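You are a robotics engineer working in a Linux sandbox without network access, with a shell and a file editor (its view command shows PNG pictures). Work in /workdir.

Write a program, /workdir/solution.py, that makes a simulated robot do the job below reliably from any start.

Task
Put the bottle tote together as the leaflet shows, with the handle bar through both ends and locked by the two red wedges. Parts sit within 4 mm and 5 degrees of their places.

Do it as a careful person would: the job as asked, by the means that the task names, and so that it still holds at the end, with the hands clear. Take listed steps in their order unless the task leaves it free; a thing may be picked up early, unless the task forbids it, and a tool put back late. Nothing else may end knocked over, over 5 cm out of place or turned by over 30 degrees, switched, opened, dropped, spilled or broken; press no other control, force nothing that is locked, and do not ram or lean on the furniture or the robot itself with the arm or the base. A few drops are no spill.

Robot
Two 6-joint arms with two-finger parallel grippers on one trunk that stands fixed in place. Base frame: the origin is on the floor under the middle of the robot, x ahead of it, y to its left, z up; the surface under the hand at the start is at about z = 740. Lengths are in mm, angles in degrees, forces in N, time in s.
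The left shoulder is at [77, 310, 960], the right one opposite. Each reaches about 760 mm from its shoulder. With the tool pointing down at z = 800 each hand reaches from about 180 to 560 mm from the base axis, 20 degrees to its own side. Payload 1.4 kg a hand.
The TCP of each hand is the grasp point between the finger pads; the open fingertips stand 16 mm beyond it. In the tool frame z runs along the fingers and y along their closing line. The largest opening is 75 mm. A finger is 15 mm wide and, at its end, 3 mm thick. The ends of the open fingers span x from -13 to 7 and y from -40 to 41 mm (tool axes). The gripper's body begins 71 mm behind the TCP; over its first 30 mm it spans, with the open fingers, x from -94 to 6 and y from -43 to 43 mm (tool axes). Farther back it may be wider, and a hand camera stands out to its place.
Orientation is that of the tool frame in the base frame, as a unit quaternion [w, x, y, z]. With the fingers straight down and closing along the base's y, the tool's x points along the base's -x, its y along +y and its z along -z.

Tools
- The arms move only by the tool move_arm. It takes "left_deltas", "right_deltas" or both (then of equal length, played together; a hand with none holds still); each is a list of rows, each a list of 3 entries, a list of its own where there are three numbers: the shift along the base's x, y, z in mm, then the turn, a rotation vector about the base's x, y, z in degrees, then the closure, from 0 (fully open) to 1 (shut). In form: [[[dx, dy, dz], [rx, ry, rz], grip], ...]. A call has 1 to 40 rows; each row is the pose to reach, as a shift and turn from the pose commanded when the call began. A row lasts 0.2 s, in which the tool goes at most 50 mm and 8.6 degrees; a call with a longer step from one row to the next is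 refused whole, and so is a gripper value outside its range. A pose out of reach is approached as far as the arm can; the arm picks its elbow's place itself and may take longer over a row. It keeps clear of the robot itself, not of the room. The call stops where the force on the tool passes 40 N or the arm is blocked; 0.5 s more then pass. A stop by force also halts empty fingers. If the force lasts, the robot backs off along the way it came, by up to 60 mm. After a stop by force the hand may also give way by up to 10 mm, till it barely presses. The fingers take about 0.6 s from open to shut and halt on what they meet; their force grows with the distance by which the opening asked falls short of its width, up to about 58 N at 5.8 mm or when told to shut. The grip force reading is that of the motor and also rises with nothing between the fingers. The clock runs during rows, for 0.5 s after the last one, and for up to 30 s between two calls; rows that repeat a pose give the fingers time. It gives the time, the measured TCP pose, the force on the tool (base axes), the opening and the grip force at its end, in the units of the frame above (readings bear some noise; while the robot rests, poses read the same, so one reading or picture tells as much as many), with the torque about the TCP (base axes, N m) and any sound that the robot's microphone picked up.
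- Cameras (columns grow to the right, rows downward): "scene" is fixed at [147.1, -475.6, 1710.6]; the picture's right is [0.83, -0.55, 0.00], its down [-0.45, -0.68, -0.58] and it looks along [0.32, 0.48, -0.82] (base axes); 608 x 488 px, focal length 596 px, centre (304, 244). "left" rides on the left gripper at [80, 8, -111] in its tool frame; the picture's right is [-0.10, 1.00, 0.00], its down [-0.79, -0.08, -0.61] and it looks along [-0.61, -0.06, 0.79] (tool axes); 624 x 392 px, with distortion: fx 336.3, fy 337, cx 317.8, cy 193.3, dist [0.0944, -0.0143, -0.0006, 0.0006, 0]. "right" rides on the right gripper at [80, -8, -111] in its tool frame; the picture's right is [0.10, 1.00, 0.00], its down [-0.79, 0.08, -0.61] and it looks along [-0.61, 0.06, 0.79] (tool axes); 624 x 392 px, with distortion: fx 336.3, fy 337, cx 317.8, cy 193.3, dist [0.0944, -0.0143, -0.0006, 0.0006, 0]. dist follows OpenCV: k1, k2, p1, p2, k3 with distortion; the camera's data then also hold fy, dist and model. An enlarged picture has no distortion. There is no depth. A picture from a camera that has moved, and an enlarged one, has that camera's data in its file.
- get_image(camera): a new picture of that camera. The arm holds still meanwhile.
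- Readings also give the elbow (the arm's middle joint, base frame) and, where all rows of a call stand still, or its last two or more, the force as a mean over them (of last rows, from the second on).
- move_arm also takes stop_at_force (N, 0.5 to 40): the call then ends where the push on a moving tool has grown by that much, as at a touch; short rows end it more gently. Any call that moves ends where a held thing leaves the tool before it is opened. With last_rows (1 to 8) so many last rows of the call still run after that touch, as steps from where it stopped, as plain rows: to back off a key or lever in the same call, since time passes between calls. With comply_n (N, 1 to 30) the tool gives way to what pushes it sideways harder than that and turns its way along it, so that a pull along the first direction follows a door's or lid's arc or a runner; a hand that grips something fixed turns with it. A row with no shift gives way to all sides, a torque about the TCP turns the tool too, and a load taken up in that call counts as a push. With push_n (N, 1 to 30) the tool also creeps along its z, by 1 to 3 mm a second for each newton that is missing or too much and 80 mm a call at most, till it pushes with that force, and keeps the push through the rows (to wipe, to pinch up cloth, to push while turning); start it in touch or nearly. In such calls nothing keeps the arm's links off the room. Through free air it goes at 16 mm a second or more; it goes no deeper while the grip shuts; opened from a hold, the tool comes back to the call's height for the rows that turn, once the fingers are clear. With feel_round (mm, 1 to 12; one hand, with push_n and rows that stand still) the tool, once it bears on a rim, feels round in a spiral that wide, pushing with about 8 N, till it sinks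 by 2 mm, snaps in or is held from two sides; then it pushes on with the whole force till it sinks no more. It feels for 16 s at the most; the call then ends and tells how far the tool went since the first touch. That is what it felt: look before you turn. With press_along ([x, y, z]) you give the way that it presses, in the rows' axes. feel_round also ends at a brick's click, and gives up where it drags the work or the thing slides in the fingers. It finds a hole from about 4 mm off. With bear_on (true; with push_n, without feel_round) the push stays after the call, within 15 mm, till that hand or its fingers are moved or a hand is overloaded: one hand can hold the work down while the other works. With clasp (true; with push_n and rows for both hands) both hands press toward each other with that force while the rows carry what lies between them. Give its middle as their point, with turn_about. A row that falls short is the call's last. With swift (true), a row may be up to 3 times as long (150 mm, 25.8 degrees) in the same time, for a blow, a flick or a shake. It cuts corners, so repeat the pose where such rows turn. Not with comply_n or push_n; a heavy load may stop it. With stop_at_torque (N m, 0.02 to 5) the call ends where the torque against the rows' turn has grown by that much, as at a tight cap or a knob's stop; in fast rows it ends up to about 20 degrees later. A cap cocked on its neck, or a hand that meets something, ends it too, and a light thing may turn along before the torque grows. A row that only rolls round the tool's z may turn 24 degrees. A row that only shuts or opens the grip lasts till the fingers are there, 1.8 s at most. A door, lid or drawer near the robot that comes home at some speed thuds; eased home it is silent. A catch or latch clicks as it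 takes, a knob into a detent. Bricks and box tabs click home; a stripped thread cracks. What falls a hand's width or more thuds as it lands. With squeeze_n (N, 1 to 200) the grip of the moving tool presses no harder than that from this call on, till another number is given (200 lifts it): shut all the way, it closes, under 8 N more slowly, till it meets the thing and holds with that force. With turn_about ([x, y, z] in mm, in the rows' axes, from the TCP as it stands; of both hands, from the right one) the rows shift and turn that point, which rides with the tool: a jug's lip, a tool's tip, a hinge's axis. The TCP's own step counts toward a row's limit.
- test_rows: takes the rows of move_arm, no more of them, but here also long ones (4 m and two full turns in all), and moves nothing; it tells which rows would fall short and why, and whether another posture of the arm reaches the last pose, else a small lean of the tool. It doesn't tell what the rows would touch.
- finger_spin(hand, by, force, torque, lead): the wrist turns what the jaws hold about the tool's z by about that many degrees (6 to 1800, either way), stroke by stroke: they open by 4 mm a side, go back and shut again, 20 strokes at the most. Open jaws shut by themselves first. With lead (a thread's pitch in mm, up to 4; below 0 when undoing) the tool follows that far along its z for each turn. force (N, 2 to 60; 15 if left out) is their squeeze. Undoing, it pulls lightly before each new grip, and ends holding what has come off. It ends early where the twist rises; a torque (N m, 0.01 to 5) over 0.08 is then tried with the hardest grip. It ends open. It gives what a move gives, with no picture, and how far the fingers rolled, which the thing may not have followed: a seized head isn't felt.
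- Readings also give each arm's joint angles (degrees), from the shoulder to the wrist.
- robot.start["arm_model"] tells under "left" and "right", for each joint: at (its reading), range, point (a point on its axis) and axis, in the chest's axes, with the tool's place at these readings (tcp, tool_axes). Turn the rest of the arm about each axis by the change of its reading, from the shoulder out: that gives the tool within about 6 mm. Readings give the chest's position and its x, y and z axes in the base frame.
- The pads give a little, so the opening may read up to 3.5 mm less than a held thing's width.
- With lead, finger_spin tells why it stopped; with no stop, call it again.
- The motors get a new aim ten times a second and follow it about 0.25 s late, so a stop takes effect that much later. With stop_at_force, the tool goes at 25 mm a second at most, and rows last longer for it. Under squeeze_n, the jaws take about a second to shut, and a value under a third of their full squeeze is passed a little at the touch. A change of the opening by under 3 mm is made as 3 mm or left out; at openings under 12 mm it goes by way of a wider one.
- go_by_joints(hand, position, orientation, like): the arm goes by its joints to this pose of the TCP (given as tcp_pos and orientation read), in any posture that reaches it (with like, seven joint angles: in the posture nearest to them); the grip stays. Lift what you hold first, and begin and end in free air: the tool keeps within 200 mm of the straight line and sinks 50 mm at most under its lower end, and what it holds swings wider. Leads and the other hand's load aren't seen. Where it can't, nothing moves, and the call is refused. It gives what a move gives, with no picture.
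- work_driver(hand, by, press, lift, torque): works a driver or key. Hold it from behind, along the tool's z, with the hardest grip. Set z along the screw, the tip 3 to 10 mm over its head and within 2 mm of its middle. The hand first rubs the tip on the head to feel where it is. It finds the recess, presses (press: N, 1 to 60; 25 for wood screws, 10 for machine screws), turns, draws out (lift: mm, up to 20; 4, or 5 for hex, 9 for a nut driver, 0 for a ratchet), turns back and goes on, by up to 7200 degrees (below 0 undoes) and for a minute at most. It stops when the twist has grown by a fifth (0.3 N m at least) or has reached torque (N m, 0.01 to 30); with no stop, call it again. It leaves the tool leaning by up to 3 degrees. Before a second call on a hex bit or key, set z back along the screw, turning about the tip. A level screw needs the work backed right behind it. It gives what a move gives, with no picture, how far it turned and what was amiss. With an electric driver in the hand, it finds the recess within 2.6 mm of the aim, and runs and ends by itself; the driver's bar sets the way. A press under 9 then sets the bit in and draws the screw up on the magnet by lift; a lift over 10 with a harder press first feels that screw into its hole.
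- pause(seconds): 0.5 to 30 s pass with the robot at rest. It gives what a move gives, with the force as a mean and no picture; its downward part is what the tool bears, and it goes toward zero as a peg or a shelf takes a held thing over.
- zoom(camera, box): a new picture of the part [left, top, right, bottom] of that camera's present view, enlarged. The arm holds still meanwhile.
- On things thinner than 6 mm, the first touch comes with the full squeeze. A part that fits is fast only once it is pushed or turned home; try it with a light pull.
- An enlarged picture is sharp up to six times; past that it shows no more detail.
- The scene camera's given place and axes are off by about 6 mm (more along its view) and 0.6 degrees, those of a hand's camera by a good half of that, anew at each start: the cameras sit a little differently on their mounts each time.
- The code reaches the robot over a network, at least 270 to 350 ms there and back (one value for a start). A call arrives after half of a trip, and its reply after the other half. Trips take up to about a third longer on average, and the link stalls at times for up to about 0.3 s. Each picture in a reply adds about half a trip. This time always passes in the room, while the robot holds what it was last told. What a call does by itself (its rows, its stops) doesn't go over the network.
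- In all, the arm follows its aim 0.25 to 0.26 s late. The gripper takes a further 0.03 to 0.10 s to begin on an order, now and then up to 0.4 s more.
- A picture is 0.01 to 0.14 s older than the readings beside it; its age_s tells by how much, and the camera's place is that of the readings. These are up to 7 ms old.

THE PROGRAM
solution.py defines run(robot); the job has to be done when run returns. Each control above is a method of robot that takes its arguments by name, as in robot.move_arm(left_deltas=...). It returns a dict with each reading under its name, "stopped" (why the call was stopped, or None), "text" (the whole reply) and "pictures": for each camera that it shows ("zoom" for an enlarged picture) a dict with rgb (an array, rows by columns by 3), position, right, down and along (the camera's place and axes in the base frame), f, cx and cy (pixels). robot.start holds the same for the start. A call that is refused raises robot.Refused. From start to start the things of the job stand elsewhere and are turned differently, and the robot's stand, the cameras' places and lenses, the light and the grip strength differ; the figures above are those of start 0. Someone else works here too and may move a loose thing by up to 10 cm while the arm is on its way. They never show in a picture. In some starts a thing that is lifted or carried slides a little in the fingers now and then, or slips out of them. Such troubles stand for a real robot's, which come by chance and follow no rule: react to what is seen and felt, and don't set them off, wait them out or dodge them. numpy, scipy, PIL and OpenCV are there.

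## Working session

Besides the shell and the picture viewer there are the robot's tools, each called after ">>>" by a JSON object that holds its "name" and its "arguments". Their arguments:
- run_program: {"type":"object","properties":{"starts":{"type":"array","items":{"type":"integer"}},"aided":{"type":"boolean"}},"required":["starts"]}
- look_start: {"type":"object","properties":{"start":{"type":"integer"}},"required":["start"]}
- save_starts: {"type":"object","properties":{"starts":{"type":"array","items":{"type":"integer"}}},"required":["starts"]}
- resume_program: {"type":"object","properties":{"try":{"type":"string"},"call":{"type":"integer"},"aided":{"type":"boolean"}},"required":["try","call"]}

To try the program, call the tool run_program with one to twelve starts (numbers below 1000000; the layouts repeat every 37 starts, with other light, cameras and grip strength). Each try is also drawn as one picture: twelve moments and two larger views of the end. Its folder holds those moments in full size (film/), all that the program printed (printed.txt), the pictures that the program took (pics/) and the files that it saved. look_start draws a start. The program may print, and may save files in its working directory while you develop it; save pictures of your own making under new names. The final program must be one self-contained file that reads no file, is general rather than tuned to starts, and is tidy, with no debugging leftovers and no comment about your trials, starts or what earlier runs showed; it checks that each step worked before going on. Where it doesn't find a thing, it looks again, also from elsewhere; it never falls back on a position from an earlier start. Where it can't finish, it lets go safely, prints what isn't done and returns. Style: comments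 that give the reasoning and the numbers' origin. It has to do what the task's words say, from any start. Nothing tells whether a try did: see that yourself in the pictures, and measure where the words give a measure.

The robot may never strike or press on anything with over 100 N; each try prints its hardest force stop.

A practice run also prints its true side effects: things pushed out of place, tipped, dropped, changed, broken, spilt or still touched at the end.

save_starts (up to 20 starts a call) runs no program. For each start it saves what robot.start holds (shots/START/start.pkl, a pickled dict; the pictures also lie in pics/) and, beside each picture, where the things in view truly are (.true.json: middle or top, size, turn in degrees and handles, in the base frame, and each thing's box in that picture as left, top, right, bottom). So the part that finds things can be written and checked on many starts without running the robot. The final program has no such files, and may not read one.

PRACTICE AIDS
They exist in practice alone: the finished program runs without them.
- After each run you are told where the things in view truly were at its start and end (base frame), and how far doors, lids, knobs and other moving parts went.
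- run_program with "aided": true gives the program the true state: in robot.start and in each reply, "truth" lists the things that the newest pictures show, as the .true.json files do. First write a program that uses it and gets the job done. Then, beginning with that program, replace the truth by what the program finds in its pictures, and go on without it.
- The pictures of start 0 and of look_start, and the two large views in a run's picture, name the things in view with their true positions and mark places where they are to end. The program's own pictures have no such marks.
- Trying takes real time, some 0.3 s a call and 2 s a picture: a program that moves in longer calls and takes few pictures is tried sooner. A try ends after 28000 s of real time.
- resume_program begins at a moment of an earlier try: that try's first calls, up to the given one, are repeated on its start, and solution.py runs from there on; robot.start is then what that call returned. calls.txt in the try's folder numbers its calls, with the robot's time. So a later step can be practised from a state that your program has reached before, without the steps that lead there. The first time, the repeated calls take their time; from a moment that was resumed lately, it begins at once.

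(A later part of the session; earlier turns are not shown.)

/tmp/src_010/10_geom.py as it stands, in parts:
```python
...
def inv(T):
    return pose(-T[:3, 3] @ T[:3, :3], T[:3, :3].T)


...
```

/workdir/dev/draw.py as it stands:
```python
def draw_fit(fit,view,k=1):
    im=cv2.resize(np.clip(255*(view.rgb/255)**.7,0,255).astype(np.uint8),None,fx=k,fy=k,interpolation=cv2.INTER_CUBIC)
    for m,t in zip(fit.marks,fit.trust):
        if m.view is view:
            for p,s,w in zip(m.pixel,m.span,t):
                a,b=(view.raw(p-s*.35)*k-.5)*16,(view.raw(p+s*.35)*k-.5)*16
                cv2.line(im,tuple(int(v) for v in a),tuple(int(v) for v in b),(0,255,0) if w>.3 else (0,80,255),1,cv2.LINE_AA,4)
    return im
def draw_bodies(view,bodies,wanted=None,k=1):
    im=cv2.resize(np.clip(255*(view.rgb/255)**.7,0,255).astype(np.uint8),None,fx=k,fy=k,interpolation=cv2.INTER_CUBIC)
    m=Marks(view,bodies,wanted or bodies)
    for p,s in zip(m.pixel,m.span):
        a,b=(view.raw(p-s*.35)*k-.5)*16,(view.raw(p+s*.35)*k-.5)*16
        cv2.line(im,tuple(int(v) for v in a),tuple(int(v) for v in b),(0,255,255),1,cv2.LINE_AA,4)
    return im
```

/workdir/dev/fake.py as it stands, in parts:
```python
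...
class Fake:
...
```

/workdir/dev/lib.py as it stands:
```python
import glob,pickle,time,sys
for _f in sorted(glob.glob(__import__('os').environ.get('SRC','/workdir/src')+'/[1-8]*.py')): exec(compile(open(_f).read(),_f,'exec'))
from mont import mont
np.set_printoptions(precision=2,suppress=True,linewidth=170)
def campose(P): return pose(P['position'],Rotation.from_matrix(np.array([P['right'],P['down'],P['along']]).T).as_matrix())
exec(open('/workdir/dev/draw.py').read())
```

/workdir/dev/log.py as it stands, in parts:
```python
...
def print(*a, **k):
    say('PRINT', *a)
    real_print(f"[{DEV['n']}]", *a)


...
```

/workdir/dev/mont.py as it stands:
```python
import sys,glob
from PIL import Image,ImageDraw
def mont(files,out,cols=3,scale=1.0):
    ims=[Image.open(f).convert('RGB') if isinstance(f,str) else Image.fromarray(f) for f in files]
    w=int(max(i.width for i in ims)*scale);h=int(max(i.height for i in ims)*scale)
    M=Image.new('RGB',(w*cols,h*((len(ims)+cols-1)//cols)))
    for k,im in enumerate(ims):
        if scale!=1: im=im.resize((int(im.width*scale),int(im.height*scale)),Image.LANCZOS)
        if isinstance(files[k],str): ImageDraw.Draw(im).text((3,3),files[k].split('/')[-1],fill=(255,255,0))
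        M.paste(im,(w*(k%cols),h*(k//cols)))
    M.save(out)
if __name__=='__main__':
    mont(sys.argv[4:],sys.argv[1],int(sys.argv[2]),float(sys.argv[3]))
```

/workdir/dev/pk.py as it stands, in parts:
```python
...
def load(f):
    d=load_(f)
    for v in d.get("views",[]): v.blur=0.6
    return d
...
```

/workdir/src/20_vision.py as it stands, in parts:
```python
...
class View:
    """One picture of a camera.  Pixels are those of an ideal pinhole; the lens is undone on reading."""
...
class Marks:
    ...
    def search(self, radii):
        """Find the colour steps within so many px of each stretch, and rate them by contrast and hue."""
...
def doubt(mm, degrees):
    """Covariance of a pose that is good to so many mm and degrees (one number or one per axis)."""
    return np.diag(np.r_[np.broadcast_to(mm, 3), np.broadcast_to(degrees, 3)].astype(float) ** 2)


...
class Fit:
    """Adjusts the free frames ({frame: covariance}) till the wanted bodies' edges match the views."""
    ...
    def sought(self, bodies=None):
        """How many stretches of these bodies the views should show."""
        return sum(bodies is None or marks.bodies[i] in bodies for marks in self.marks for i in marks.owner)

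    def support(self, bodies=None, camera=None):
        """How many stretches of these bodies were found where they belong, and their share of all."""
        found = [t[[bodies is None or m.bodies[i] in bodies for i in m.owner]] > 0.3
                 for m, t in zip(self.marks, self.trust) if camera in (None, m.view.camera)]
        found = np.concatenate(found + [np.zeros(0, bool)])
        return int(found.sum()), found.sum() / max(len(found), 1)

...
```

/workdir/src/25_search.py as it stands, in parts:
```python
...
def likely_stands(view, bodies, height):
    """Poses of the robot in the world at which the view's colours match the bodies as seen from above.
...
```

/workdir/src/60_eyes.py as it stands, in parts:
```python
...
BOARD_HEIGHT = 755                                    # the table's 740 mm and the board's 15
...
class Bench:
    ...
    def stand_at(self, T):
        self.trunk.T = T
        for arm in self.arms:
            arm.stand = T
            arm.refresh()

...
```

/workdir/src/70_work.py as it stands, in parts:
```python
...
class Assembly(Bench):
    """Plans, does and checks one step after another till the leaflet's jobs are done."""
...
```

```bash
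cd /workdir && cat src/20_vision.py
```

```text
# ---------------------------------------------------------------------------
# Seeing.  The edges of the modelled bodies are projected into the pictures and
# the poses of cameras and parts are adjusted till they lie on the real edges.
# ---------------------------------------------------------------------------

# Hue of each material as (log red/green, log blue/green), which shading and shadows
# hardly change, and how far it strays.
HUES = {"cherry": (0.69, -0.51, 0.23), "walnut": (0.34, -0.26, 0.17), "pine": (0.26, -0.47, 0.17),
        "red": (1.1, -0.43, 0.3), "oak": (0.39, -0.51, 0.17), "board": (0.03, -0.06, 0.17),
        "table": (-0.2, -0.29, 0.15), "robot": (0.03, -0.07, 0.17), None: (0.15, -0.2, 0.65)}


def hue(rgb):
    # The offset keeps the grain of dark pixels from turning into colour; the square undoes the cameras'
    # flattening of bright tones.
    logs = np.log(rgb + 8.0) + 0.65 * (rgb / 255) ** 2
    return logs[..., (0, 2)] - logs[..., 1:2]


def looks_of(bodies, which):
    return np.array([HUES[body.solid.material] for body in bodies] + [HUES[None]])[which]


class Camera(Frame):
    def __init__(self, name, T, parent=None, picture=None):
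        super().__init__(T, parent)
        self.name, self.tint = name, np.zeros(2)
        self.whole = picture and View(self, picture)

    def window(self, points):
        """The box of the picture's shape that takes in the points; None if their middle is out of sight."""
        view = self.whole
        pixels, depth = view.project(points)
        if depth.min() < 20 or not view.shows(pixels.mean(0), 10):
            return None
        low, high = np.clip(view.raw(pixels).min(0), 0, view.size), np.clip(view.raw(pixels).max(0), 0, view.size)
        half = view.size / 2 * np.clip(((high - low) / view.size).max(), 1 / 6, 1)  # sharp up to six times
        middle = np.clip((low + high) / 2, half, view.size - half)
        return [int(edge) for edge in np.r_[middle - half, middle + half]]


class View:
    """One picture of a camera.  Pixels are those of an ideal pinhole; the lens is undone on reading."""

    blur = 0.2  # mm by which the parts' eased corners shift their edges

    def __init__(self, camera, picture, screens=()):
        self.picture = picture
        self.screens = list(screens)  # the robot's own bodies, which may be in the way
        self.camera, self.f, self.fy = camera, picture["f"], picture.get("fy", picture["f"])
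        self.middle = np.array([picture["cx"], picture["cy"]])
        self.lens = picture.get("dist")
        self.rgb = cv2.GaussianBlur(picture["rgb"].astype(np.float32), (0, 0), 0.7)
        self.size = np.array(self.rgb.shape[1::-1])

    def frozen(self):
        """A copy that stays true when the robot moves on, to the 0.6 mm to which its camera was placed."""
        view = copy.copy(self)
        view.blur = 0.6
        view.camera = Camera(self.camera.name, self.camera.T)
        view.camera.tint = self.camera.tint
        view.screens = [Body(body.name, body.solid, body.T) for body in self.screens]
        return view

    def project(self, points):
        seen = apply(inv(self.camera.T), points)
        return self.middle + self.f * seen[..., :2] / np.maximum(seen[..., 2:], 1e-6), seen[..., 2]

    def rays(self, pixels):
        """Directions of the pixels, scaled to a depth of one."""
        flat = (np.reshape(pixels, (-1, 2)) - self.middle) / self.f
        return np.c_[flat, np.ones(len(flat))] @ self.camera.T[:3, :3].T

    def raw(self, pixels):
        """Where the pixels lie in the picture as taken (OpenCV's lens model)."""
        if self.lens is None:
            return pixels
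        x, y = np.moveaxis(np.clip((pixels - self.middle) / self.f, -1.3, 1.3), -1, 0)
        k1, k2, p1, p2, k3 = self.lens[:5]
        r2 = x * x + y * y
        swell = 1 + r2 * (k1 + r2 * (k2 + r2 * k3))
        return self.middle + np.stack([self.f * (x * swell + 2 * p1 * x * y + p2 * (r2 + 2 * x * x)),
                                       self.fy * (y * swell + 2 * p2 * x * y + p1 * (r2 + 2 * y * y))], -1)

    def shows(self, pixels, border=4):
        raw = self.raw(pixels)
        return ((raw > border) & (raw < self.size - border)).all(-1)

    def colours(self, pixels):
        grid = (self.raw(pixels).reshape(len(pixels), -1, 2) - 0.5).astype(np.float32)
        return cv2.remap(self.rgb, grid, None, cv2.INTER_LINEAR,
                         borderMode=cv2.BORDER_REPLICATE).reshape(*pixels.shape[:-1], 3)


class Marks:
    """Short stretches of the bodies' edges that a view should show, and the edges found near them."""

    LENGTH = 22  # px: long enough to average out grain, short enough to stand a few degrees of turn
    KEPT = 6     # candidate edges per stretch
    EASING = 0.58  # mm: the radius to which the parts' edges are rounded, as measured in enlarged pictures

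    def __init__(self, view, bodies, wanted):
        self.view, self.bodies = view, bodies + view.screens
        bodies = self.bodies
        chosen = [body.solid.edges[:None if body in wanted else 0] for body in bodies]
        ends, edge = self._cut(np.concatenate([apply(body.T, edges) for body, edges in zip(bodies, chosen)]))
        owner = np.repeat(np.arange(len(bodies)), list(map(len, chosen)))[edge]
        mitre = np.concatenate([body.solid.mitres[:len(edges)] @ body.T[:3, :3].T
                                for body, edges in zip(bodies, chosen)])[edge]
        pixels, depth = view.project(ends)
        span = pixels[:, 1] - pixels[:, 0]
        across = unit(span[:, ::-1] * (-1, 1))
        # Rays on both sides of a stretch, near both of its ends, tell whether it shows and between what.
        probes = (pixels.mean(1)[:, None, None] + np.array([-0.35, 0.35])[:, None, None] * span[:, None, None]
                  + np.array([-1.2, 1.2])[:, None] * across[:, None, None])
        reach, which, normal = cast(view.camera.T[:3, 3], view.rays(probes), bodies)
        reach, which, normal = reach.reshape(-1, 2, 2), which.reshape(-1, 2, 2), normal.reshape(-1, 2, 2, 3)
        own_depth = depth @ np.array([[0.85, 0.15], [0.15, 0.85]])
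        slack = (1 + 5 * own_depth / view.f)[..., None]
        gap = reach - own_depth[..., None]
        shown = ((gap > -slack).all((1, 2)) & ((gap < slack) & (which == owner[:, None, None])).any(2).all(1)
                 & (which[:, 0] == which[:, 1]).all(1))
        # Between like faces of one material there is next to nothing to see.
        looks = looks_of(bodies, which[:, 0])
        alike = (looks[:, 0] == looks[:, 1]).all(1)
        shown &= ~(alike & ((normal[:, 0, 0] * normal[:, 0, 1]).sum(1) > 0.9))
        self.owner, self.point, self.looks = owner[shown], ends.mean(1)[shown], looks[shown]
        self.pixel, self.span, self.across = pixels.mean(1)[shown], span[shown], across[shown]
        self.depth, self.alike = depth.mean(1)[shown], alike[shown]
        # push: px across the stretch per mm of its shift in the world.
        flat = (self.pixel - view.middle) / view.f
        self.push = np.c_[self.across, -(self.across * flat).sum(1)] @ view.camera.T[:3, :3].T
        self.push *= (view.f / self.depth)[:, None]
        self.scale = np.linalg.norm(self.push, axis=1)
        # A rounded edge shows where the line of sight grazes it or, between two visible faces, at its middle.
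        mitre = mitre[shown]
        out = (mitre * unit(self.push)).sum(1)
        seen = np.where(np.abs(out) > 1, np.sign(out), (unit(mitre) * unit(self.push)).sum(1))
        self.pixel += self.across * (self.EASING * (seen - out) * self.scale)[:, None]

    def _cut(self, edges):
        pixels, depth = self.view.project(edges)
        length = np.linalg.norm(edges[:, 1] - edges[:, 0], axis=1)
        apparent = np.where(depth.min(1) > 30, np.linalg.norm(pixels[:, 1] - pixels[:, 0], axis=1), 1e4)
        count = np.clip(np.round(apparent / self.LENGTH), 1, np.maximum(length // 3, 1)).astype(int)
        edge = np.repeat(np.arange(len(edges)), count)
        start = np.arange(len(edge)) - np.repeat(np.cumsum(count) - count, count)
        share = (start[:, None] + np.array([0.06, 0.94])) / count[edge, None]
        ends = edges[edge, :1] + share[..., None] * (edges[edge, 1:] - edges[edge, :1])
        pixels, depth = self.view.project(ends)
        kept = (self.view.shows(pixels) & (depth > 30)).all(1)
        kept &= np.linalg.norm(pixels[:, 1] - pixels[:, 0], axis=1) > 4
        return ends[kept], edge[kept]

    def slopes(self, frames):
        """How far each stretch moves across itself (px) per mm and degree of each frame's step."""
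        columns = []
        for frame in frames:
            carried = np.array([body.rides_on(frame) for body in self.bodies], float)[self.owner]
            sign = (carried - self.view.camera.rides_on(frame))[:, None]
            columns += [sign * self.push, sign * np.radians(np.cross(self.point - frame.centre, self.push))]
        return np.hstack(columns)

    def search(self, radii):
        """Find the colour steps within so many px of each stretch, and rate them by contrast and hue."""
        offsets = np.arange(-radii.max() - 4, radii.max() + 5.0)
        pixels = (self.pixel[:, None, None] + offsets[:, None, None] * self.across[:, None, None]
                  + np.linspace(-0.45, 0.45, 9)[:, None] * self.span[:, None, None])
        profile = self.view.colours(pixels).mean(2)
        step = np.linalg.norm(profile[:, 2:] - profile[:, :-2], axis=2)
        before, here, after = step[:, 2:-4], step[:, 3:-3], step[:, 4:-2]
        sides = np.stack([profile[:, :-8] + profile[:, 1:-7] + profile[:, 2:-6],
                          profile[:, 6:-2] + profile[:, 7:-1] + profile[:, 8:]], 2) / 3
        contrast = here / (profile[:, 4:-4].mean(2) + 25)
        hues = hue(sides) - self.view.camera.tint
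        astray = (np.linalg.norm(hues - self.looks[:, None, :, :2], axis=3) / self.looks[:, None, :, 2]) ** 2
        merit = contrast ** 2 / (contrast ** 2 + 0.12 ** 2) / (1 + astray ** 2 / 2).prod(2)
        merit *= (here > before) & (here >= after) & self.view.shows(pixels[:, 4:-4, 4], 3)
        merit *= np.abs(offsets[4:-4]) <= radii[:, None]
        place = offsets[4:-4] + np.clip((before - after) / (2 * (before - 2 * here + after) - 1e-9), -0.5, 0.5)
        best = np.argsort(-merit, axis=1)[:, :self.KEPT]
        self.sides = np.take_along_axis(sides, best[..., None, None], 1)
        return np.take_along_axis(place, best, 1), np.take_along_axis(merit, best, 1)


def agree(slopes, places, merits, spread, noise, tries):
    """The step of the frames on which most stretches agree, by trial of many guided guesses.

    A guess takes a few stretches one after another, draws for each one of the edges that are still
    possible, and narrows its own uncertainty by it (a Kalman update)."""
    count = len(spread)
    mean, cover = np.zeros((tries, count)), np.tile(spread, (tries, 1, 1))
    chance = merits.max(1) ** 2 / (merits.sum(1) + 0.3) + 1e-6
    each = np.arange(tries)
    for _ in range(2 * count + 4):
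        # Of a handful of stretches, the one that is still least foreseeable tells the most.
        offer = RANDOM.choice(len(slopes), (tries, 3), p=chance / chance.sum())
        doubt = ((slopes[offer] @ cover) * slopes[offer]).sum(2) / noise[offer] ** 2
        pick = offer[each, doubt.argmax(1)]
        row = slopes[pick]
        gain = (cover @ row[..., None])[..., 0]
        variance = (gain * row).sum(1) + noise[pick] ** 2
        miss = places[pick] - (row * mean).sum(1)[:, None]
        odds = np.c_[merits[pick] * np.exp(-miss ** 2 / (2 * variance[:, None])), np.full(tries, 0.04)]
        drawn = (odds.cumsum(1) < RANDOM.random((tries, 1)) * odds.sum(1, keepdims=True)).sum(1)
        taken = (drawn < miss.shape[1]) / variance
        mean += gain * (taken * miss[each, np.minimum(drawn, miss.shape[1] - 1)])[:, None]
        cover -= gain[:, :, None] * gain[:, None] * taken[:, None, None]
    mean[0] = 0

    def score(steps):
        miss = (places - (steps @ slopes.T)[..., None]) / noise[:, None]
        fit = (merits * np.maximum(1 - miss ** 2 / 4, 0)).max(2)
        return np.log1p(fit / 0.25).sum(1) - (steps @ inv(spread) * steps).sum(1)

    leaders = mean[np.argsort(-score(mean))[:8]]
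    leaders = np.array([settle(slopes, places, merits, spread, noise, s, np.zeros(count))[0] for s in leaders])
    return leaders[score(leaders).argmax()]


def settle(slopes, places, merits, spread, noise, step, expected):
    """Robust least squares on the nearest good edge of each stretch, starting from step."""
    stiffness = inv(spread)
    each = np.arange(len(slopes))
    for _ in range(6):
        miss = (places - (slopes @ step)[:, None]) / noise[:, None]
        trust = merits / (merits + 0.15) * np.maximum(1 - miss ** 2 / 9, 0) ** 2
        best = trust.argmax(1)
        # Neighbouring stretches err together, so each counts as a third of a measurement.
        weighted = slopes.T * trust[each, best] / (3 * noise ** 2)
        cover = inv(weighted @ slopes + stiffness)
        step = cover @ (weighted @ places[each, best] + stiffness @ expected)
    return step, cover, trust[each, best], best


def doubt(mm, degrees):
    """Covariance of a pose that is good to so many mm and degrees (one number or one per axis)."""
    return np.diag(np.r_[np.broadcast_to(mm, 3), np.broadcast_to(degrees, 3)].astype(float) ** 2)


def doubt_about(T, cover, pivot):
    """A covariance that is given in the axes of T and about its origin, for steps about pivot instead."""
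    R = T[:3, :3]
    carry = np.block([[R, np.radians(np.cross(R.T, pivot - T[:3, 3])).T], [np.zeros((3, 3)), R]])
    return carry @ cover @ carry.T


def placement(picture):
    """The camera's pose in the robot's frame, as the picture's data give it."""
    axes = np.array([picture["right"], picture["down"], picture["along"]]).T
    return pose(picture["position"], Rotation.from_matrix(axes).as_matrix())


class Fit:
    """Adjusts the free frames ({frame: covariance}) till the wanted bodies' edges match the views."""

    def __init__(self, views, bodies, free, wanted=None, search=True, expected=None):
        self.frames = list(free)
        self.spread = block_diag(*free.values())
        self.views, self.bodies, self.wanted = views, bodies, bodies if wanted is None else wanted
        self.start = [(expected or {}).get(frame, frame.local) for frame in self.frames]
        self.cover, self.marks, self.trust = self.spread, [], []
        for coarse in ([True] if search else []) + [False, False]:
            self._improve(coarse)

    def _improve(self, coarse):
        self.marks = [m for m in (Marks(view, self.bodies, self.wanted) for view in self.views) if len(m.owner)]
        if not self.marks:
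            return
        slopes, places, merits, noise = [], [], [], []
        for marks in self.marks:
            slopes.append(marks.slopes(self.frames))
            wander = np.sqrt(((slopes[-1] @ self.spread) * slopes[-1]).sum(1))
            radii = np.clip(3 * wander * coarse + 3, 5, 110).round()
            place, merit = marks.search(radii)
            places.append(place)
            merits.append(merit)
            # Edges are found to half a pixel.
            noise.append(np.hypot(1 + np.median(radii) / 100 if coarse else 0.5, marks.view.blur * marks.scale))
        slopes, places, merits, noise = (np.concatenate(a) for a in (slopes, places, merits, noise))
        step, expected = np.zeros(len(self.spread)), []
        for frame, start in zip(self.frames, self.start):
            expected.append(step_between(frame.T, frame.T @ inv(frame.local) @ start, frame.centre))
        if coarse:
            step = agree(slopes, places, merits, self.spread, noise, 300)
        else:
            step, self.cover, trust, best = settle(slopes, places, merits, self.spread, noise, step,
                                                   np.concatenate(expected))
            cuts = np.cumsum([len(m.owner) for m in self.marks])[:-1]
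            self.trust, self.best = np.split(trust, cuts), np.split(best, cuts)
        after = [inv(f.T @ inv(f.local)) @ moved(f.T, s, f.centre) for f, s in zip(self.frames, step.reshape(-1, 6))]
        for frame, local in zip(self.frames, after):
            frame.local = local

    def sought(self, bodies=None):
        """How many stretches of these bodies the views should show."""
        return sum(bodies is None or marks.bodies[i] in bodies for marks in self.marks for i in marks.owner)

    def support(self, bodies=None, camera=None):
        """How many stretches of these bodies were found where they belong, and their share of all."""
        found = [t[[bodies is None or m.bodies[i] in bodies for i in m.owner]] > 0.3
                 for m, t in zip(self.marks, self.trust) if camera in (None, m.view.camera)]
        found = np.concatenate(found + [np.zeros(0, bool)])
        return int(found.sum()), found.sum() / max(len(found), 1)

    def weakest(self, body):
        """The step of 1 mm for which the least share of the body's telling stretches was found, and that share.

        A rail that is misplaced along its length still matches with all its long edges; this shows it up."""
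        arms = apply(body.T, body.solid.skin) - body.centre
        motions = np.concatenate([np.c_[np.tile(axis, (len(arms), 1)), np.radians(np.cross(arms, axis))]
                                  for axis in (X, Y, Z)])
        metric = motions.T @ motions / len(arms)
        sought, found = metric.copy(), metric.copy()  # what no stretch tells of gets the benefit of the doubt
        for marks, trust in zip(self.marks, self.trust):
            own = np.array([marks.bodies[i] is body for i in marks.owner])
            slopes = (marks.slopes([body]) / marks.scale[:, None] * np.where(marks.alike, 0.5, 1)[:, None])[own]
            sought += slopes.T @ slopes
            found += slopes.T * (trust[own] > 0.3) @ slopes
        shares, steps = eigh(found, sought)
        return steps[:, 0] / np.sqrt(steps[:, 0] @ metric @ steps[:, 0]), shares[0]

    def learn_tints(self):
        """Each camera has a colour cast of its own; the faces beside the edges that were found give it."""
        for marks, trust, best in zip(self.marks, self.trust, self.best):
            sides = marks.sides[np.arange(len(best)), best]
            known = (trust > 0.3)[:, None] & (marks.looks[..., 2] < 0.25) & (sides.mean(2) > 50)
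            if known.sum() > 60:
                camera = marks.view.camera
                camera.tint = (camera.tint + np.median((hue(sides) - marks.looks[..., :2])[known], axis=0)) / 2

    def doubt_of(self, frame):
        at = 6 * self.frames.index(frame)
        return self.cover[at:at + 6, at:at + 6]


def seek(part, spread, views, bodies, loose=None, thorough=False):
    """Fit a part, while the loose frames ({frame: covariance}) give way.  As long as its edges don't bear the
    result out, search on: more widely, with the part turned over or rolled, along the direction that is least
    borne out, and sunk, swung round or both in the fingers."""
    loose = loose or {}
    starts, believed = {frame: frame.local for frame in [*loose, part]}, part.T

    def attempt(T, spread):
        for frame, local in starts.items():
            frame.local = local
        part.T = T
        fit = Fit(views, bodies, {**loose, part: spread}, None if loose else [part])
        # An edge that is missed tells as much against a pose as one that is found tells for it.
        fit.score = 2 * fit.support([part])[0] - fit.sought([part])
        fit.score -= min(np.linalg.norm(step_between(believed, part.T)) ** 0.5, 7)
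        fit.poses, fit.pose = {frame: frame.local for frame in starts}, part.T
        fit.weak_way, weakest = fit.weakest(part)
        fit.doubtful = weakest < 0.6 or fit.support([part])[1] < 0.8
        return fit

    def rolled(T, degrees):
        return moved(T, np.r_[0, 0, 0, degrees * T[:3, 0]], apply(T, part.pivot)), doubt(2.5, 3)

    best = attempt(believed, spread)
    pads = (part.parent or part).T @ pose(6 * Z)  # about which a held part can swing
    slides = ["sunk", "swung", "both"] if part.parent and thorough else []
    for stage in ["wider", "turned over", "rolled", "lengthwise", "weak way"] + slides:
        if best.doubtful or thorough and stage in ("turned over", "lengthwise"):
            T, middle, near = best.pose, apply(best.pose, part.pivot), doubt(2.5, 1.5)
            # A rail's end and notch look alike when it is off by 14 or 28 mm.
            shifts = np.outer((7, 14, 21, 28, 38), (1, -1)).ravel()
            trials = {"wider": [(believed, factor * spread) for factor in (6, 6, 20, 20)],
                      "lengthwise": [(shifted(T, mm * T[:3, 0]), near) for mm in shifts],
                      "weak way": [(moved(T, mm * best.weak_way, middle), near) for mm in shifts[:6]],
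                      # Only a notch tells which way up a divider is; so the outcome is turned back and fitted too.
                      "turned over": (rolled(part.T if back else T, 180) for back in (False, True)),
                      "rolled": [rolled(T, degrees) for degrees in (90, 30, -30, 15, -15) if part.solid in (RAIL, BAR)],
                      "sunk": [(shifted(believed, -mm * Z), near) for mm in range(10, 51, 10)],
                      "swung": [(moved(believed, np.r_[0, 0, 0, angle * pads[:3, 1]], pads[:3, 3]), 3 * spread)
                                for angle in range(-90, 91, 15)]}
            if stage == "both":
                trials[stage] = [(guess, 6 * spread) for guess in likely_holds(part, believed, pads, views, bodies)]
            rival = max((attempt(*trial) for trial in trials[stage]), key=lambda fit: fit.score, default=best)
            # Scores scatter by a few points: a pose that leaves the doubt standing has to win by much more.
            best = rival if rival.score > best.score + (10 if rival.doubtful else 2) else best
    for frame, local in best.poses.items():
        frame.local = local
    return best
```

```bash
cd /workdir && ls runs/025_start22 runs/025_start22/pics runs/025_start27 | head -60; cat runs/025_start22/pics/001_scene.json; cat dev/state.py; sed -n 1,40p dev/fake.py
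```

```text
runs/025_start22:
calls.txt
film
film.png
pics
printed.txt
solution.py

runs/025_start22/pics:
000_left.json
000_left.png
000_right.json
000_right.png
000_scene.json
000_scene.png
001_scene.json
001_scene.png
006_scene.json
006_scene.png
011_scene.json
011_scene.png

runs/025_start27:
calls.txt
film
film.png
pics
printed.txt
solution.py
{"position": [-672.0, -1304.4, 2310.1], "right": [0.7651, -0.6439, 0.0], "down": [-0.405, -0.4813, -0.7774], "along": [0.5005, 0.5948, -0.629], "f": 670.4, "cx": 304.0, "cy": 244.0, "age_s": 0.1}from fake import *
import glob
def restore(a, state):
    named = {p.name: p for p in a.parts}
    a.trunk.pivot, a.scene.local, a.scene.tint, a.floor.T = state['pivot'], state['scene'], state['tint'], state['floor']
    for arm, (fields, tint, load) in zip(a.arms, state['arms']):
        vars(arm).update({k: v for k, v in fields.items() if k in vars(arm)}, lag=np.zeros(6))
        arm.camera.tint, arm.load = tint, named.get(load)
    a.stand_at(state['trunk'])
    for name, (local, side) in state['parts'].items():
        named[name].local, named[name].parent = local, next((arm for arm in a.arms if arm.side == side), None)
    for n in named: named[n].lost = n in state['lost']
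    for job, n in zip(a.jobs, state['jobs']): job.part = named.get(n)
def load_state(run,n=None):
    f=sorted(glob.glob(f'/workdir/runs/{run}/state_*.pkl'))[-1] if n is None else f'/workdir/runs/{run}/state_{n:03d}.pkl'
    st=pickle.load(open(f,'rb')); r=Fake(); a=Blind(r); a.watch=False; restore(a,st)
    for arm in a.arms:
        r.T[arm.side]=arm.aim=arm.reading
        x,y,z,w=Rotation.from_matrix(arm.reading[:3,:3]).as_quat()
        r.st.update({arm.side+'_tcp_pos':arm.reading[:3,3],arm.side+'_orientation':[w,x,y,z],arm.side+'_opening':arm.opening})
        if arm.load: r.width[arm.side]=arm.opening
    return a
from lib import *
class Fake:
    class Refused(Exception): pass
    def __init__(self,s=0):
        self.start=pickle.load(open(f'/workdir/shots/{s}/start.pkl','rb')); self.st=dict(self.start); self.n=0; self.rows=0
        self.T={}
        for side in SHOULDERS:
            w,x,y,z=self.st[side+'_orientation']; self.T[side]=pose(self.st[side+'_tcp_pos'],Rotation.from_quat([x,y,z,w]).as_matrix())
        self.width={}; self.inside={}
    def move_arm(self,**kw):
        self.n+=1
        for side in SHOULDERS:
            rows=kw.get(side+'_deltas')
            if rows:
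                assert len(rows)<=40; self.rows+=len(rows)
                T=self.T[side]=moved(self.T[side],np.r_[rows[-1][0],rows[-1][1]]); x,y,z,w=Rotation.from_matrix(T[:3,:3]).as_quat()
                self.st.update({side+'_tcp_pos':T[:3,3],side+'_orientation':[w,x,y,z],side+'_opening':(min if self.inside.get(side) else max)(75*(1-rows[-1][2]),self.width.get(side,0))})
        return dict(self.st,stopped=None,text='')
Arm.GIVE=Arm.FRICTION=np.zeros(6)
class Blind(Assembly):
    def survey(self): pass
    def inspect(self): pass
    def find(self,part,views=()): part.lost=False; return True
    def look(self,arms,around=None,part=None,spread=None,thorough=False):
        if part:
            for job in self.jobs:
                if job.solid is part.solid and part.parent is None and np.linalg.norm(self.to_seat(part,job))<25:
                    part.T=moved(part.T,self.to_seat(part,job),part.centre)
    def shown(self,*a): return True
    def go_to(self,g):
        super().go_to(g)
        if not g.width:
            p=g.action.part; d=g.action.path[-1][:3,3]-g.action.path[0][:3,3]; print('drag',d.round(),'cost %.1f'%g.cost); T=shifted(p.T,d); o=self.obstacles(p)
            while o.gap([(p.solid,shifted(T,-Z))],1)>-.3: T=shifted(T,-Z)
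            p.T=T
    def shut(self,grip,*a):
        self.robot.width[grip.arm.side]=grip.width; self.robot.inside[grip.arm.side]=grip.inside; super().shut(grip,*a)
    def withdraw(self,grip,*a):
        super().withdraw(grip,*a); self.robot.width[grip.arm.side]=0; self.robot.inside[grip.arm.side]=False
    def post_watcher(self,*a,**k):
```

View /workdir/runs/025_start22/pics/011_scene.png

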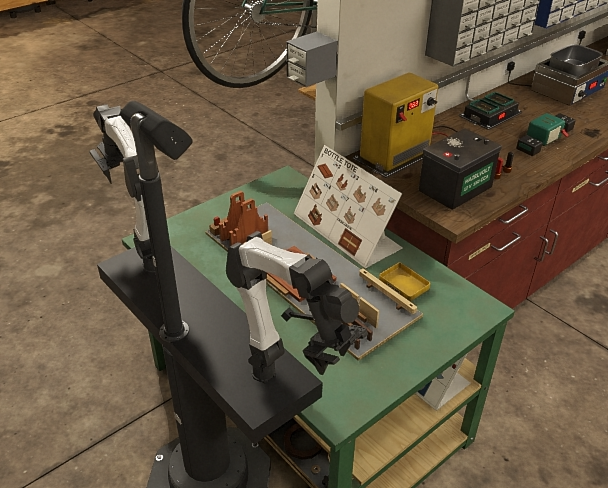

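```bash
cd /workdir && cat dev/lib.py | head -30; python3 - <<'E'
import json,glob,re,numpy as np
seen={}
for f in sorted(glob.glob('runs/*/pics/000_scene.json'))+sorted(glob.glob('shots/*/pics/000_scene.json')):
    m=re.search(r'(?:start|shots/)(\d+)',f); s=int(m.group(1))
    if s in seen: continue
    j=json.load(open(f)); p=np.array(j['position']); d=np.linalg.norm(p-[475,50,755]); seen[s]=(p.round(),j['f'],round(d),round(d/j['f'],2))
for s in sorted(seen): print(s,s%37,*seen[s])
E
```

```text
import glob,pickle,time,sys
for _f in sorted(glob.glob(__import__('os').environ.get('SRC','/workdir/src')+'/[1-8]*.py')): exec(compile(open(_f).read(),_f,'exec'))
from mont import mont
np.set_printoptions(precision=2,suppress=True,linewidth=170)
def campose(P): return pose(P['position'],Rotation.from_matrix(np.array([P['right'],P['down'],P['along']]).T).as_matrix())
exec(open('/workdir/dev/draw.py').read())
0 0 [ 147. -476. 1711.] 596.0 1139 1.91
1 1 [ 254.  790. 1368.] 564.0 986 1.75
2 2 [-212. -774. 2295.] 670.4 1876 2.8
3 3 [ 182.  888. 1869.] 670.4 1424 2.12
4 4 [ 268.  704. 1545.] 541.6 1046 1.93
5 5 [ 294. -647. 1631.] 523.7 1134 2.16
6 6 [ 228.  -53. 1878.] 522.9 1155 2.21
7 7 [ 191.  -38. 1854.] 468.9 1138 2.43
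8 8 [ 110.   84. 1820.] 478.1 1127 2.36
9 9 [ 301.  708. 1577.] 538.4 1067 1.98
10 10 [  28. -429. 1674.] 474.9 1128 2.38
11 11 [ 232. -587. 1692.] 528.6 1159 2.19
12 12 [-324. 1011. 2061.] 670.4 1807 2.7
13 13 [-149. -709. 2303.] 670.4 1833 2.73
14 14 [-318. -676. 1724.] 670.4 1447 2.16
15 15 [ 184. -494. 1722.] 576.7 1147 1.99
16 16 [ 219.  -86. 1873.] 527.4 1155 2.19
17 17 [ 256.  -33. 1860.] 487.7 1130 2.32
18 18 [ 122.  749. 1988.] 655.8 1461 2.23
19 19 [ 260.  532. 1725.] 499.0 1104 2.21
20 20 [-104. -535. 2000.] 670.4 1492 2.23
21 21 [ 270.  710. 1529.] 525.0 1038 1.98
22 22 [ -672. -1304.  2310.] 670.4 2360 3.52
23 23 [-411.  811. 2136.] 670.4 1809 2.7
24 24 [-172.  604. 1855.] 670.4 1391 2.07
25 25 [  48. 1055. 2206.] 670.4 1816 2.71
26 26 [ -72.  647. 1962.] 670.4 1453 2.17
27 27 [  68. -201. 2166.] 670.4 1490 2.22
28 28 [ 262.  -26. 1878.] 520.3 1146 2.2
29 29 [-809. 1151. 2254.] 670.4 2260 3.37
30 30 [-366.  884. 2122.] 670.4 1809 2.7
31 31 [ 121. -966. 1722.] 670.4 1447 2.16
37 0 [  29. -279. 2154.] 670.4 1505 2.24
38 1 [ 223.  -73. 1850.] 458.7 1131 2.47
39 2 [ 208.   -7. 1846.] 454.5 1125 2.47
40 3 [ -88. 1056. 2178.] 670.4 1831 2.73
41 4 [  39. -448. 1695.] 474.6 1150 2.42
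42 5 [ 133.  787. 1915.] 657.6 1416 2.15
43 6 [ 137.   85. 1841.] 506.9 1138 2.25
44 7 [ 217.  196. 1867.] 478.0 1151 2.41
45 8 [  15. -623. 1989.] 670.4 1479 2.21
46 9 [ 306.  625. 1657.] 533.2 1083 2.03
47 10 [-151.  841. 2266.] 670.4 1817 2.71
48 11 [ -99.  871. 2281.] 670.4 1825 2.72
49 12 [ 191. -516. 1698.] 527.3 1136 2.15
50 13 [-388. 1293. 1746.] 670.4 1809 2.7
51 14 [ 205.   68. 1857.] 499.7 1135 2.27
52 15 [ 237.  520. 1711.] 530.4 1092 2.06
53 16 [ 214.  -77. 1859.] 476.6 1142 2.4
54 17 [-590. 1210. 1491.] 670.4 1738 2.59
55 18 [ 365.  839. 1435.] 519.8 1048 2.02
74 0 [ 253.    6. 1864.] 456.3 1132 2.48
76 2 [ 258.    6. 1839.] 524.7 1107 2.11
77 3 [  30.  838. 1860.] 670.4 1428 2.13
79 5 [ 290.  673. 1588.] 524.6 1056 2.01
80 6 [ -18. -147. 2164.] 670.4 1506 2.25
83 9 [ -33. 1121. 2132.] 670.4 1817 2.71
84 10 [-400. 1033. 2018.] 670.4 1824 2.72
86 12 [ 256.  -31. 1868.] 516.3 1137 2.2
87 13 [ -94. 1163. 2109.] 670.4 1843 2.75
91 17 [ 174.   76. 1839.] 500.4 1125 2.25
92 18 [ 184.  699. 1562.] 492.0 1075 2.19
93 19 [  67.  760. 1946.] 659.7 1446 2.19
111 0 [  96. -315. 2164.] 670.4 1504 2.24
112 1 [   6.   14. 2172.] 670.4 1493 2.23
113 2 [ 266.  -25. 1851.] 378.8 1119 2.95
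114 3 [-106. 1063. 2115.] 670.4 1793 2.67
115 4 [  62. -453. 1703.] 462.5 1150 2.49
116 5 [ -18. -891. 2297.] 670.4 1873 2.79
117 6 [-171. -821. 2304.] 670.4 1891 2.82
120 9 [ 193.  810. 1932.] 670.4 1429 2.13
121 10 [-267.  783. 2245.] 670.4 1819 2.71
124 13 [ -56. 1132. 2142.] 670.4 1837 2.74
129 18 [-267. 1574. 2335.] 670.4 2317 3.46
130 19 [ 218.  507. 1728.] 505.1 1106 2.19
```

```bash
cd /workdir && cat src/40_arm.py src/30_kin.py
```

```text
class Trouble(Exception):
    """A step didn't go as planned; the caller takes stock and tries again."""


class Stopped(Trouble):
    """The robot has broken off a move."""


class DeadEnd(Exception):
    """There is nothing left to try."""


class Arm(Frame):
    """One arm.  As a frame it is the true pose of the tool in the world.

    The readings are up to 6 degrees off.  Most of that is explained by constant errors, which a Kalman
    filter learns from the pictures of the hand's camera; the rest holds only near the last picture."""

    OFFSETS, SHOULDER, MOUNT, REST = slice(0, 6), slice(6, 9), slice(9, 15), slice(15, 21)
    SPREAD = np.r_[0.8, 0.6, 1, 3, 1.5, 3, 12, 6, 6, [3.5] * 3, [0.4] * 3, [1.6] * 3, [0.4] * 3]
    LEVERS = np.array([8, 8, 6, 4, 3.5, 3])  # about how many mm the hand and its load move per degree of a joint
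    # Measured between aims and readings: a joint gives by so many degrees per N m of a load, and its friction
    # leaves it so many degrees behind.
    GIVE = np.array([0.8, 0.8, 0.9, 5.5, 5.5, 5.5])
    FRICTION = np.array([0.12, 0.34, 0.36, 0.36, 0.25, 0.25])

    def __init__(self, robot, side, stand):
        super().__init__(pivot=(0, 0, -100))
        self.robot, self.side, self.stand = robot, side, stand
        self.errors, self.cover = np.zeros(21), np.diag(self.SPREAD ** 2)
        self.load, self.reading = None, None
        self.drag = np.zeros(6)  # from -1 to 1: the way that each joint last moved
        self.lag = np.zeros(6)   # by how much the joints fall short beyond what give and friction explain
        self._read(robot.start)
        self.aim, self.wanted, self.asked = self.reading, self.angles, self.opening
        picture = robot.start["pictures"][side]
        self.mount = inv(self.reading) @ placement(picture)
        self.camera = Camera(side, self.mount, self, picture)
        self.bodies = [Body(side, solid, parent=self) for solid in FINGERS + [PALM] + LIMBS]
        self.refresh()
        self.sighted = False  # whether its camera has been placed by a picture since the last long move

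    def _read(self, reply):
        w, x, y, z = reply[self.side + "_orientation"]
        self.reading = pose(reply[self.side + "_tcp_pos"], Rotation.from_quat([x, y, z, w]).as_matrix())
        self.opening = reply[self.side + "_opening"]
        # The joint readings are given to a tenth of a degree only; the pose gives the angles more finely.
        self.angles = angles_for(SHOULDERS[self.side], self.reading)
        if np.isnan(self.angles).any():
            swing, shoulder, _, elbow, pitch, yaw, roll = reply[self.side + "_joint angles"]
            self.angles = np.array([-swing, shoulder, elbow - 90, pitch, yaw - 90, -roll])

    @property
    def empty(self):
        """Whether the fingers have got to where they were told; any part holds them off by 4.5 mm or more."""
        return abs(self.opening - self.asked) < 3

    def refresh(self):
        self.T = self.links(self.angles)[-1]
        self.camera.local = moved(self.mount, self.errors[self.MOUNT])
        for body, (_, T) in zip(self.bodies, self.shape(self.angles, self.opening)):
            body.T = T

    def links(self, angles, errors=None):
        """True poses of the joints and the tool for angles as read."""
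        errors = self.errors if errors is None else errors
        shoulder = SHOULDERS[self.side] + errors[self.SHOULDER]
        poses = [self.stand @ T for T in chain(shoulder, angles + errors[self.OFFSETS])]
        return poses[:-1] + [poses[-1] @ pose(*errors[self.REST].reshape(2, 3))]

    def angles_for(self, T):
        """The angles that would be read with the tool truly at T."""
        T = inv(self.stand) @ T @ inv(pose(*self.errors[self.REST].reshape(2, 3)))
        return angles_for(SHOULDERS[self.side] + self.errors[self.SHOULDER], T) - self.errors[self.OFFSETS]

    def shape(self, angles, opening):
        poses = self.links(angles)
        return hand_at(poses[-1], opening) + list(zip(LIMBS, poses[1:4]))

    def _view_slopes(self):
        """How the camera moves, as a step of this frame, per unit of each error."""
        now, *nudged = [self.links(self.angles, errors)[-1] @ moved(self.mount, errors[self.MOUNT])
                        for errors in self.errors + 0.01 * np.eye(22, 21, -1)]
        return np.array([step_between(now, T, self.centre) for T in nudged]).T / 0.01

    def doubt(self):
        """The covariance of the camera's pose as the filter expects it, as a step of this frame."""
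        slopes = self._view_slopes()
        return slopes @ self.cover @ slopes.T

    def learn(self, cover):
        """Take in that a fit has put the camera where it is now, with this covariance."""
        seen, load = self.camera.T, self.load and self.load.T
        self.refresh()
        slopes = self._view_slopes()
        prior = slopes @ self.cover @ slopes.T
        gain = self.cover @ slopes.T @ inv(prior)
        self.cover = self.cover - gain @ (prior - cover) @ gain.T
        for _ in range(3):
            self.errors = self.errors + gain @ step_between(self.camera.T, seen, self.centre)
            self.refresh()
        if self.load:
            self.load.T = load
        self._forget(6)
        self.sighted = True

    def distrust(self, factor):
        """The pictures put the hand much farther off than the filter expects."""
        self.cover[self.REST, self.REST] += np.diag(factor * self.SPREAD[self.REST]) ** 2

    def _forget(self, travel):
        """What the model misses is alike over about 200 mm of travel."""
        keep = np.ones(21)
        keep[self.REST] = np.exp(-travel / 200)
        self.cover = self.cover * np.outer(keep, keep) + np.diag((1 - keep ** 2) * self.SPREAD ** 2)
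        return keep

    def aim_for(self, angles):
        """The command with which the soft joints come to rest at these angles."""
        return chain(SHOULDERS[self.side], angles + self.sag(angles) + self.FRICTION * self.drag + self.lag)[-1]

    def move(self, angles=(), opening=None, rest=0):
        """Run through the joint angles, one to a row; then stay for rest rows."""
        self.asked = self.asked if opening is None else opening
        if np.isnan(angles).any():
            raise Trouble(f"the {self.side} arm can't reach there")
        aims = [self.aim]
        for last, row in zip([self.angles, *angles], angles):
            self.drag += (np.sign(row - last) - self.drag) * (1 - np.exp(-np.abs(row - last) / 0.25))
            self.wanted = row
            aim = self.aim_for(row)
            step = step_between(aims[-1], aim)
            # A row may go 50 mm and 8.6 degrees.
            aims += between(aims[-1], aim, 1 + int(max(np.linalg.norm(step[:3]) / 45, np.linalg.norm(step[3:]) / 8)))
        aims = aims[1:] + [aims[-1]] * rest
        for batch in np.array_split(aims, 1 + (len(aims) - 1) // 40):
            steps = [step_between(self.aim, aim).round(3).tolist() for aim in batch]
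            rows = [[step[:3], step[3:], float(np.clip(1 - self.asked / WIDE_OPEN, 0, 1))] for step in steps]
            try:
                reply = self.robot.move_arm(**{self.side + "_deltas": rows})
            except self.robot.Refused as refusal:
                raise Trouble(f"a move of the {self.side} arm was refused: {refusal}") from refusal
            before, self.aim = self.angles, batch[-1]
            self._read(reply)
            travel = np.linalg.norm((self.angles - before) * self.LEVERS)
            self.errors = self.errors * self._forget(travel)
            self.sighted &= travel < 1
            self.refresh()
            if reply["stopped"] or "out of reach" in reply["text"]:
                # The command now stands about where the arm does.
                self.aim, self.lag = self.reading, np.zeros(6)
            if self.load and self.empty:
                self.load.lost = True
                self.let_go()
                raise Trouble("the part slipped out of the fingers")
            if reply["stopped"] or "out of reach" in reply["text"]:
                raise Stopped(f"the {self.side} arm was stopped: {reply['stopped'] or 'out of reach'}")

    @property
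    def strayed(self):
        """Whether the hand is well beyond the 6 mm and 1.5 degrees by which it may miss its goal in free air."""
        return np.linalg.norm(step_between(self.links(self.wanted)[-1], self.T) * (1, 1, 1, 5, 5, 5)) > 16

    def fly(self, rows, opening):
        """Move through what should be free air."""
        rows, self.lag = np.array([self.angles, *rows]), np.zeros(6)
        if self.strayed:
            # Nothing holds the hand off, so the robot's command isn't where the sum of all rows would put it.
            self.aim = self.aim_for(self.angles)
        try:
            self.move(rows[1:], opening, rest=2)
        except Stopped:
            self.retrace(rows)
            raise
        if self.strayed:
            self.retrace(rows, len(rows))
            raise Trouble(f"the {self.side} arm didn't get where it was sent")

    def retrace(self, rows, commanded=0):
        """Go back along the rows, of which so many were commanded, till the hand is off whatever it has met."""
        reached = np.linalg.norm((rows - self.angles) * self.LEVERS, axis=1).argmin()
        self.move(rows[max(reached - 5, 0):max(reached + 1, commanded)][::-1], rest=2)

    def slide(self, poses, pace=6, rest=1):
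        """Take the tool on straight lines through true poses, at pace mm a row."""
        path = [self.T]
        for T in poses:
            step = step_between(path[-1], T)
            path += between(path[-1], T, 1 + int(np.linalg.norm(step * (1, 1, 1, 2, 2, 2)) / pace))
        self.move(self.angles_for(np.array(path[1:])), rest=rest)

    def sag(self, angles):
        """How far the joints give under the load."""
        if not self.load:
            return 0
        poses = chain(np.zeros(3), angles)
        middle = apply(poses[-1] @ self.load.local, self.load.solid.filling.mean(0))
        levers = [np.cross(middle - T[:3, 3], Z) @ T[:3, :3] @ axis for T, axis in zip(poses, JOINT_AXES)]
        return self.GIVE * levers * self.load.solid.weight / 1000

    def allow_for_lag(self, share=0.25):
        """After a move through free air: the next one will fall short in much the same way."""
        self.lag = np.clip(self.lag + share * (self.wanted - self.angles), -0.8, 0.8)

    @contextmanager
    def imagined_at(self, angles):
        real, self.angles = self.angles, angles
        self.refresh()
        yield
        self.angles = real
        self.refresh()

    def hold(self, part):
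        self.load = part
        part.ride_on(self)

    def let_go(self):
        if self.load.parent is self:
            self.load.ride_on(None)
        self.load = None


# ---------------------------------------------------------------------------
# The arm: a turning base, three parallel pitch joints, a wrist yaw and a roll.
# Link lengths and ranges are those of robot.start["arm_model"]; the angles are
# counted so that one set of formulas serves both arms.
# ---------------------------------------------------------------------------

UPPER_ARM, FOREARM, WRIST_LINK = np.array([0, 0, 264.0]), np.array([245.0, 0, 60]), np.array([74.0, 0, 0])
TOOL_ON_WRIST = pose((166.3, 0, -44), (0, 90, 0))
# The elbow's limit is set 14 degrees short of the straight arm, which leaves 4 mm of reach for corrections.
LIMITS = np.array([(-148, 148), (-88, 118), (-62, 85), (-88, 88), (-88, 88), (-118, 118)], float)
JOINT_AXES = np.array([Z, Y, Y, Y, Z, X])
LINKS = np.array([(0, 0, 0), (20, 0, 0), UPPER_ARM, FOREARM, WRIST_LINK, (0, 0, 0)])


def chain(base, angles):
    """Poses of the six joints and of the tool."""
    turns = Rotation.from_rotvec(JOINT_AXES * np.reshape(angles, (6, 1)), degrees=True).as_matrix()
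    poses = [pose(base)]
    for link, turn in zip(LINKS, turns):
        poses.append(poses[-1] @ pose(link, turn))
    return poses[1:] + [poses[-1] @ TOOL_ON_WRIST]


def angles_for(base, T):
    """Elbow-up joint angles for tool poses (any leading shape); NaN where the arm is too short."""
    wrist = T @ inv(TOOL_ON_WRIST)
    x, y, z = np.moveaxis(wrist[..., :3, 3] - base, -1, 0)
    swing = np.arctan2(y, x)
    c, s = np.cos(swing)[..., None], np.sin(swing)[..., None]
    out, side = c * wrist[..., 0, :3] + s * wrist[..., 1, :3], c * wrist[..., 1, :3] - s * wrist[..., 0, :3]
    pitch = np.arctan2(-wrist[..., 2, 0], out[..., 0])
    pitch = np.where(pitch < -np.pi / 2, pitch + 2 * np.pi, pitch)
    r, h = np.hypot(x, y) - LINKS[1, 0] - WRIST_LINK[0] * np.cos(pitch), z + WRIST_LINK[0] * np.sin(pitch)
    a, b = UPPER_ARM[2], np.linalg.norm(FOREARM)
    with np.errstate(invalid="ignore"):
        bend = np.arccos((r * r + h * h - a * a - b * b) / (2 * a * b))
    shoulder = np.arctan2(r, h) - np.arctan2(b * np.sin(bend), a + b * np.cos(bend))
    elbow = bend - np.arctan2(FOREARM[0], FOREARM[2])
    return np.degrees(np.stack([swing, shoulder, elbow, pitch - shoulder - elbow,
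                                np.arcsin(np.clip(side[..., 0], -1, 1)), np.arctan2(-side[..., 2], side[..., 1])], -1))


def leeway(angles):
    """Degrees to the nearest joint limit; very negative out of reach."""
    return np.nan_to_num(np.minimum(angles - LIMITS[:, 0], LIMITS[:, 1] - angles), nan=-99).min(-1)


def finger(side):
    """A finger with its inner face at y = 0, from its sections (z, back edge, thickness)."""
    sections = [box((back, 6.5), (0, side * thick), (z,))
                for z, back, thick in ((16, -4.5, 3), (-12, -28, 6.5), (-46, -63, 19), (-53, -94, 22), (-62, -94, 22))]
    return Solid([np.vstack(pair) for pair in zip(sections, sections[1:])], "robot", outlined=False)


# The robot's shape, measured in enlarged pictures: the fingers closely, the rest a little too large.
FINGERS = [finger(1), finger(-1)]
PALM = Solid([box((-95, 8), (-43, 43), (-86, -62)), box((-95, -15), (-29, 29), (-112, -86)),
              box((-73, -15), (-29, 29), (-192, -112)), box((-15, 72), (-12, 12), (-128, -114)),
              box((70, 105), (-22, 22), (-137, -101))], "robot", outlined=False)
LIMBS = [Solid([piece], "robot", outlined=False) for piece in (
    box((-35, 35), (-42, 42), (130, 300)),
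    np.vstack([box((-38, 38), (-45, 45), (-35, 92)), box((210, 278), (-40, 40), (28, 92))]),
    np.vstack([box((-32, 32), (-40, 40), (-32, 32)), box((42, 106), (-32, 32), (-32, 82))]))]
TRUNK = Solid([box((-90, 155), (-445, 445), (600, 900)), box((-95, -20), (-35, 35), (900, 1380)),
               box((-95, 90), (-70, 70), (1380, 1700))]
              + both(box((15, 115), (255, 345), (900, 1000)), flip=(1, -1, 1)), "robot", outlined=False)
SHOULDERS = {"left": np.array([60, 300, 960.0]), "right": np.array([60, -300, 960.0])}
WIDE_OPEN = 75.0


def hand_at(T, opening):
    return [(solid, shifted(T, side * T[:3, 1] * opening / 2)) for solid, side in zip(FINGERS, (1, -1))] + [(PALM, T)]
```

```bash
cd /workdir && cat > dev/t60.py <<'E'
from fake import *
import json
from PIL import Image
def load(f):
    P=json.load(open(f+'.json')); P['rgb']=np.array(Image.open(f+'.png').convert('RGB')); return P
r=Fake(22)
for n in ('001','006','011'):
    a=Assembly(r); a.trunk.T=np.eye(4)
    view=View(a.scene,load(f'/workdir/runs/025_start22/pics/{n}_scene'),a.robot_bodies if n=='001' else [])
    given=a.scene.local
    for stand in likely_stands(view,a.bodies,BOARD_HEIGHT):
        a.trunk.pivot=inv(stand)[:3,3]; a.stand_at(stand)
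        fit=Fit([view],a.bodies,{a.trunk:doubt((12,12,2),(.01,.01,2)),a.scene:doubt(7,.6)})
        print(n,inv(stand)[:3,3],Rotation.from_matrix(stand[:3,:3]).as_rotvec(degrees=True)[2].round(1),fit.support(),fit.sought(),inv(a.trunk.T)[:3,3])
        a.scene.local=given
E
cd dev && OMP_NUM_THREADS=1 python3 t60.py; cat ../runs/025_start22/calls.txt | cut -c1-150
```

```text
001 [440.  50. 755.] 0.0 (45, np.float64(0.6081081081081081)) 74 [446.64  57.38 754.85]
001 [430.  40. 755.] -3.0 (41, np.float64(0.6212121212121212)) 66 [439.6   54.63 754.79]
001 [430.  40. 755.] 3.0 (51, np.float64(0.5930232558139535)) 86 [441.76  52.51 754.84]
006 [430.  50. 755.] 0.0 (63, np.float64(0.44680851063829785)) 141 [442.28  61.68 754.82]
006 [430.  50. 755.] -3.0 (57, np.float64(0.40425531914893614)) 141 [440.8   62.87 754.88]
006 [420.  50. 755.] 3.0 (57, np.float64(0.40425531914893614)) 141 [435.67  60.52 754.88]
011 [430.  50. 755.] 0.0 (52, np.float64(0.36879432624113473)) 141 [443.33  62.   754.73]
011 [430.  50. 755.] -3.0 (55, np.float64(0.3900709219858156)) 141 [441.76  62.74 754.68]
011 [430.  60. 755.] 3.0 (56, np.float64(0.39436619718309857)) 142 [442.87  66.54 754.82]
1 0.2 s get_image
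2 11.6 s move_arm
3 18.7 s move_arm
4 19.3 s get_image
5 30.7 s move_arm
6 37.9 s move_arm
7 38.4 s get_image
8 49.5 s move_arm
9 56.6 s move_arm
10 60.1 s move_arm
11 63.6 s move_arm
```

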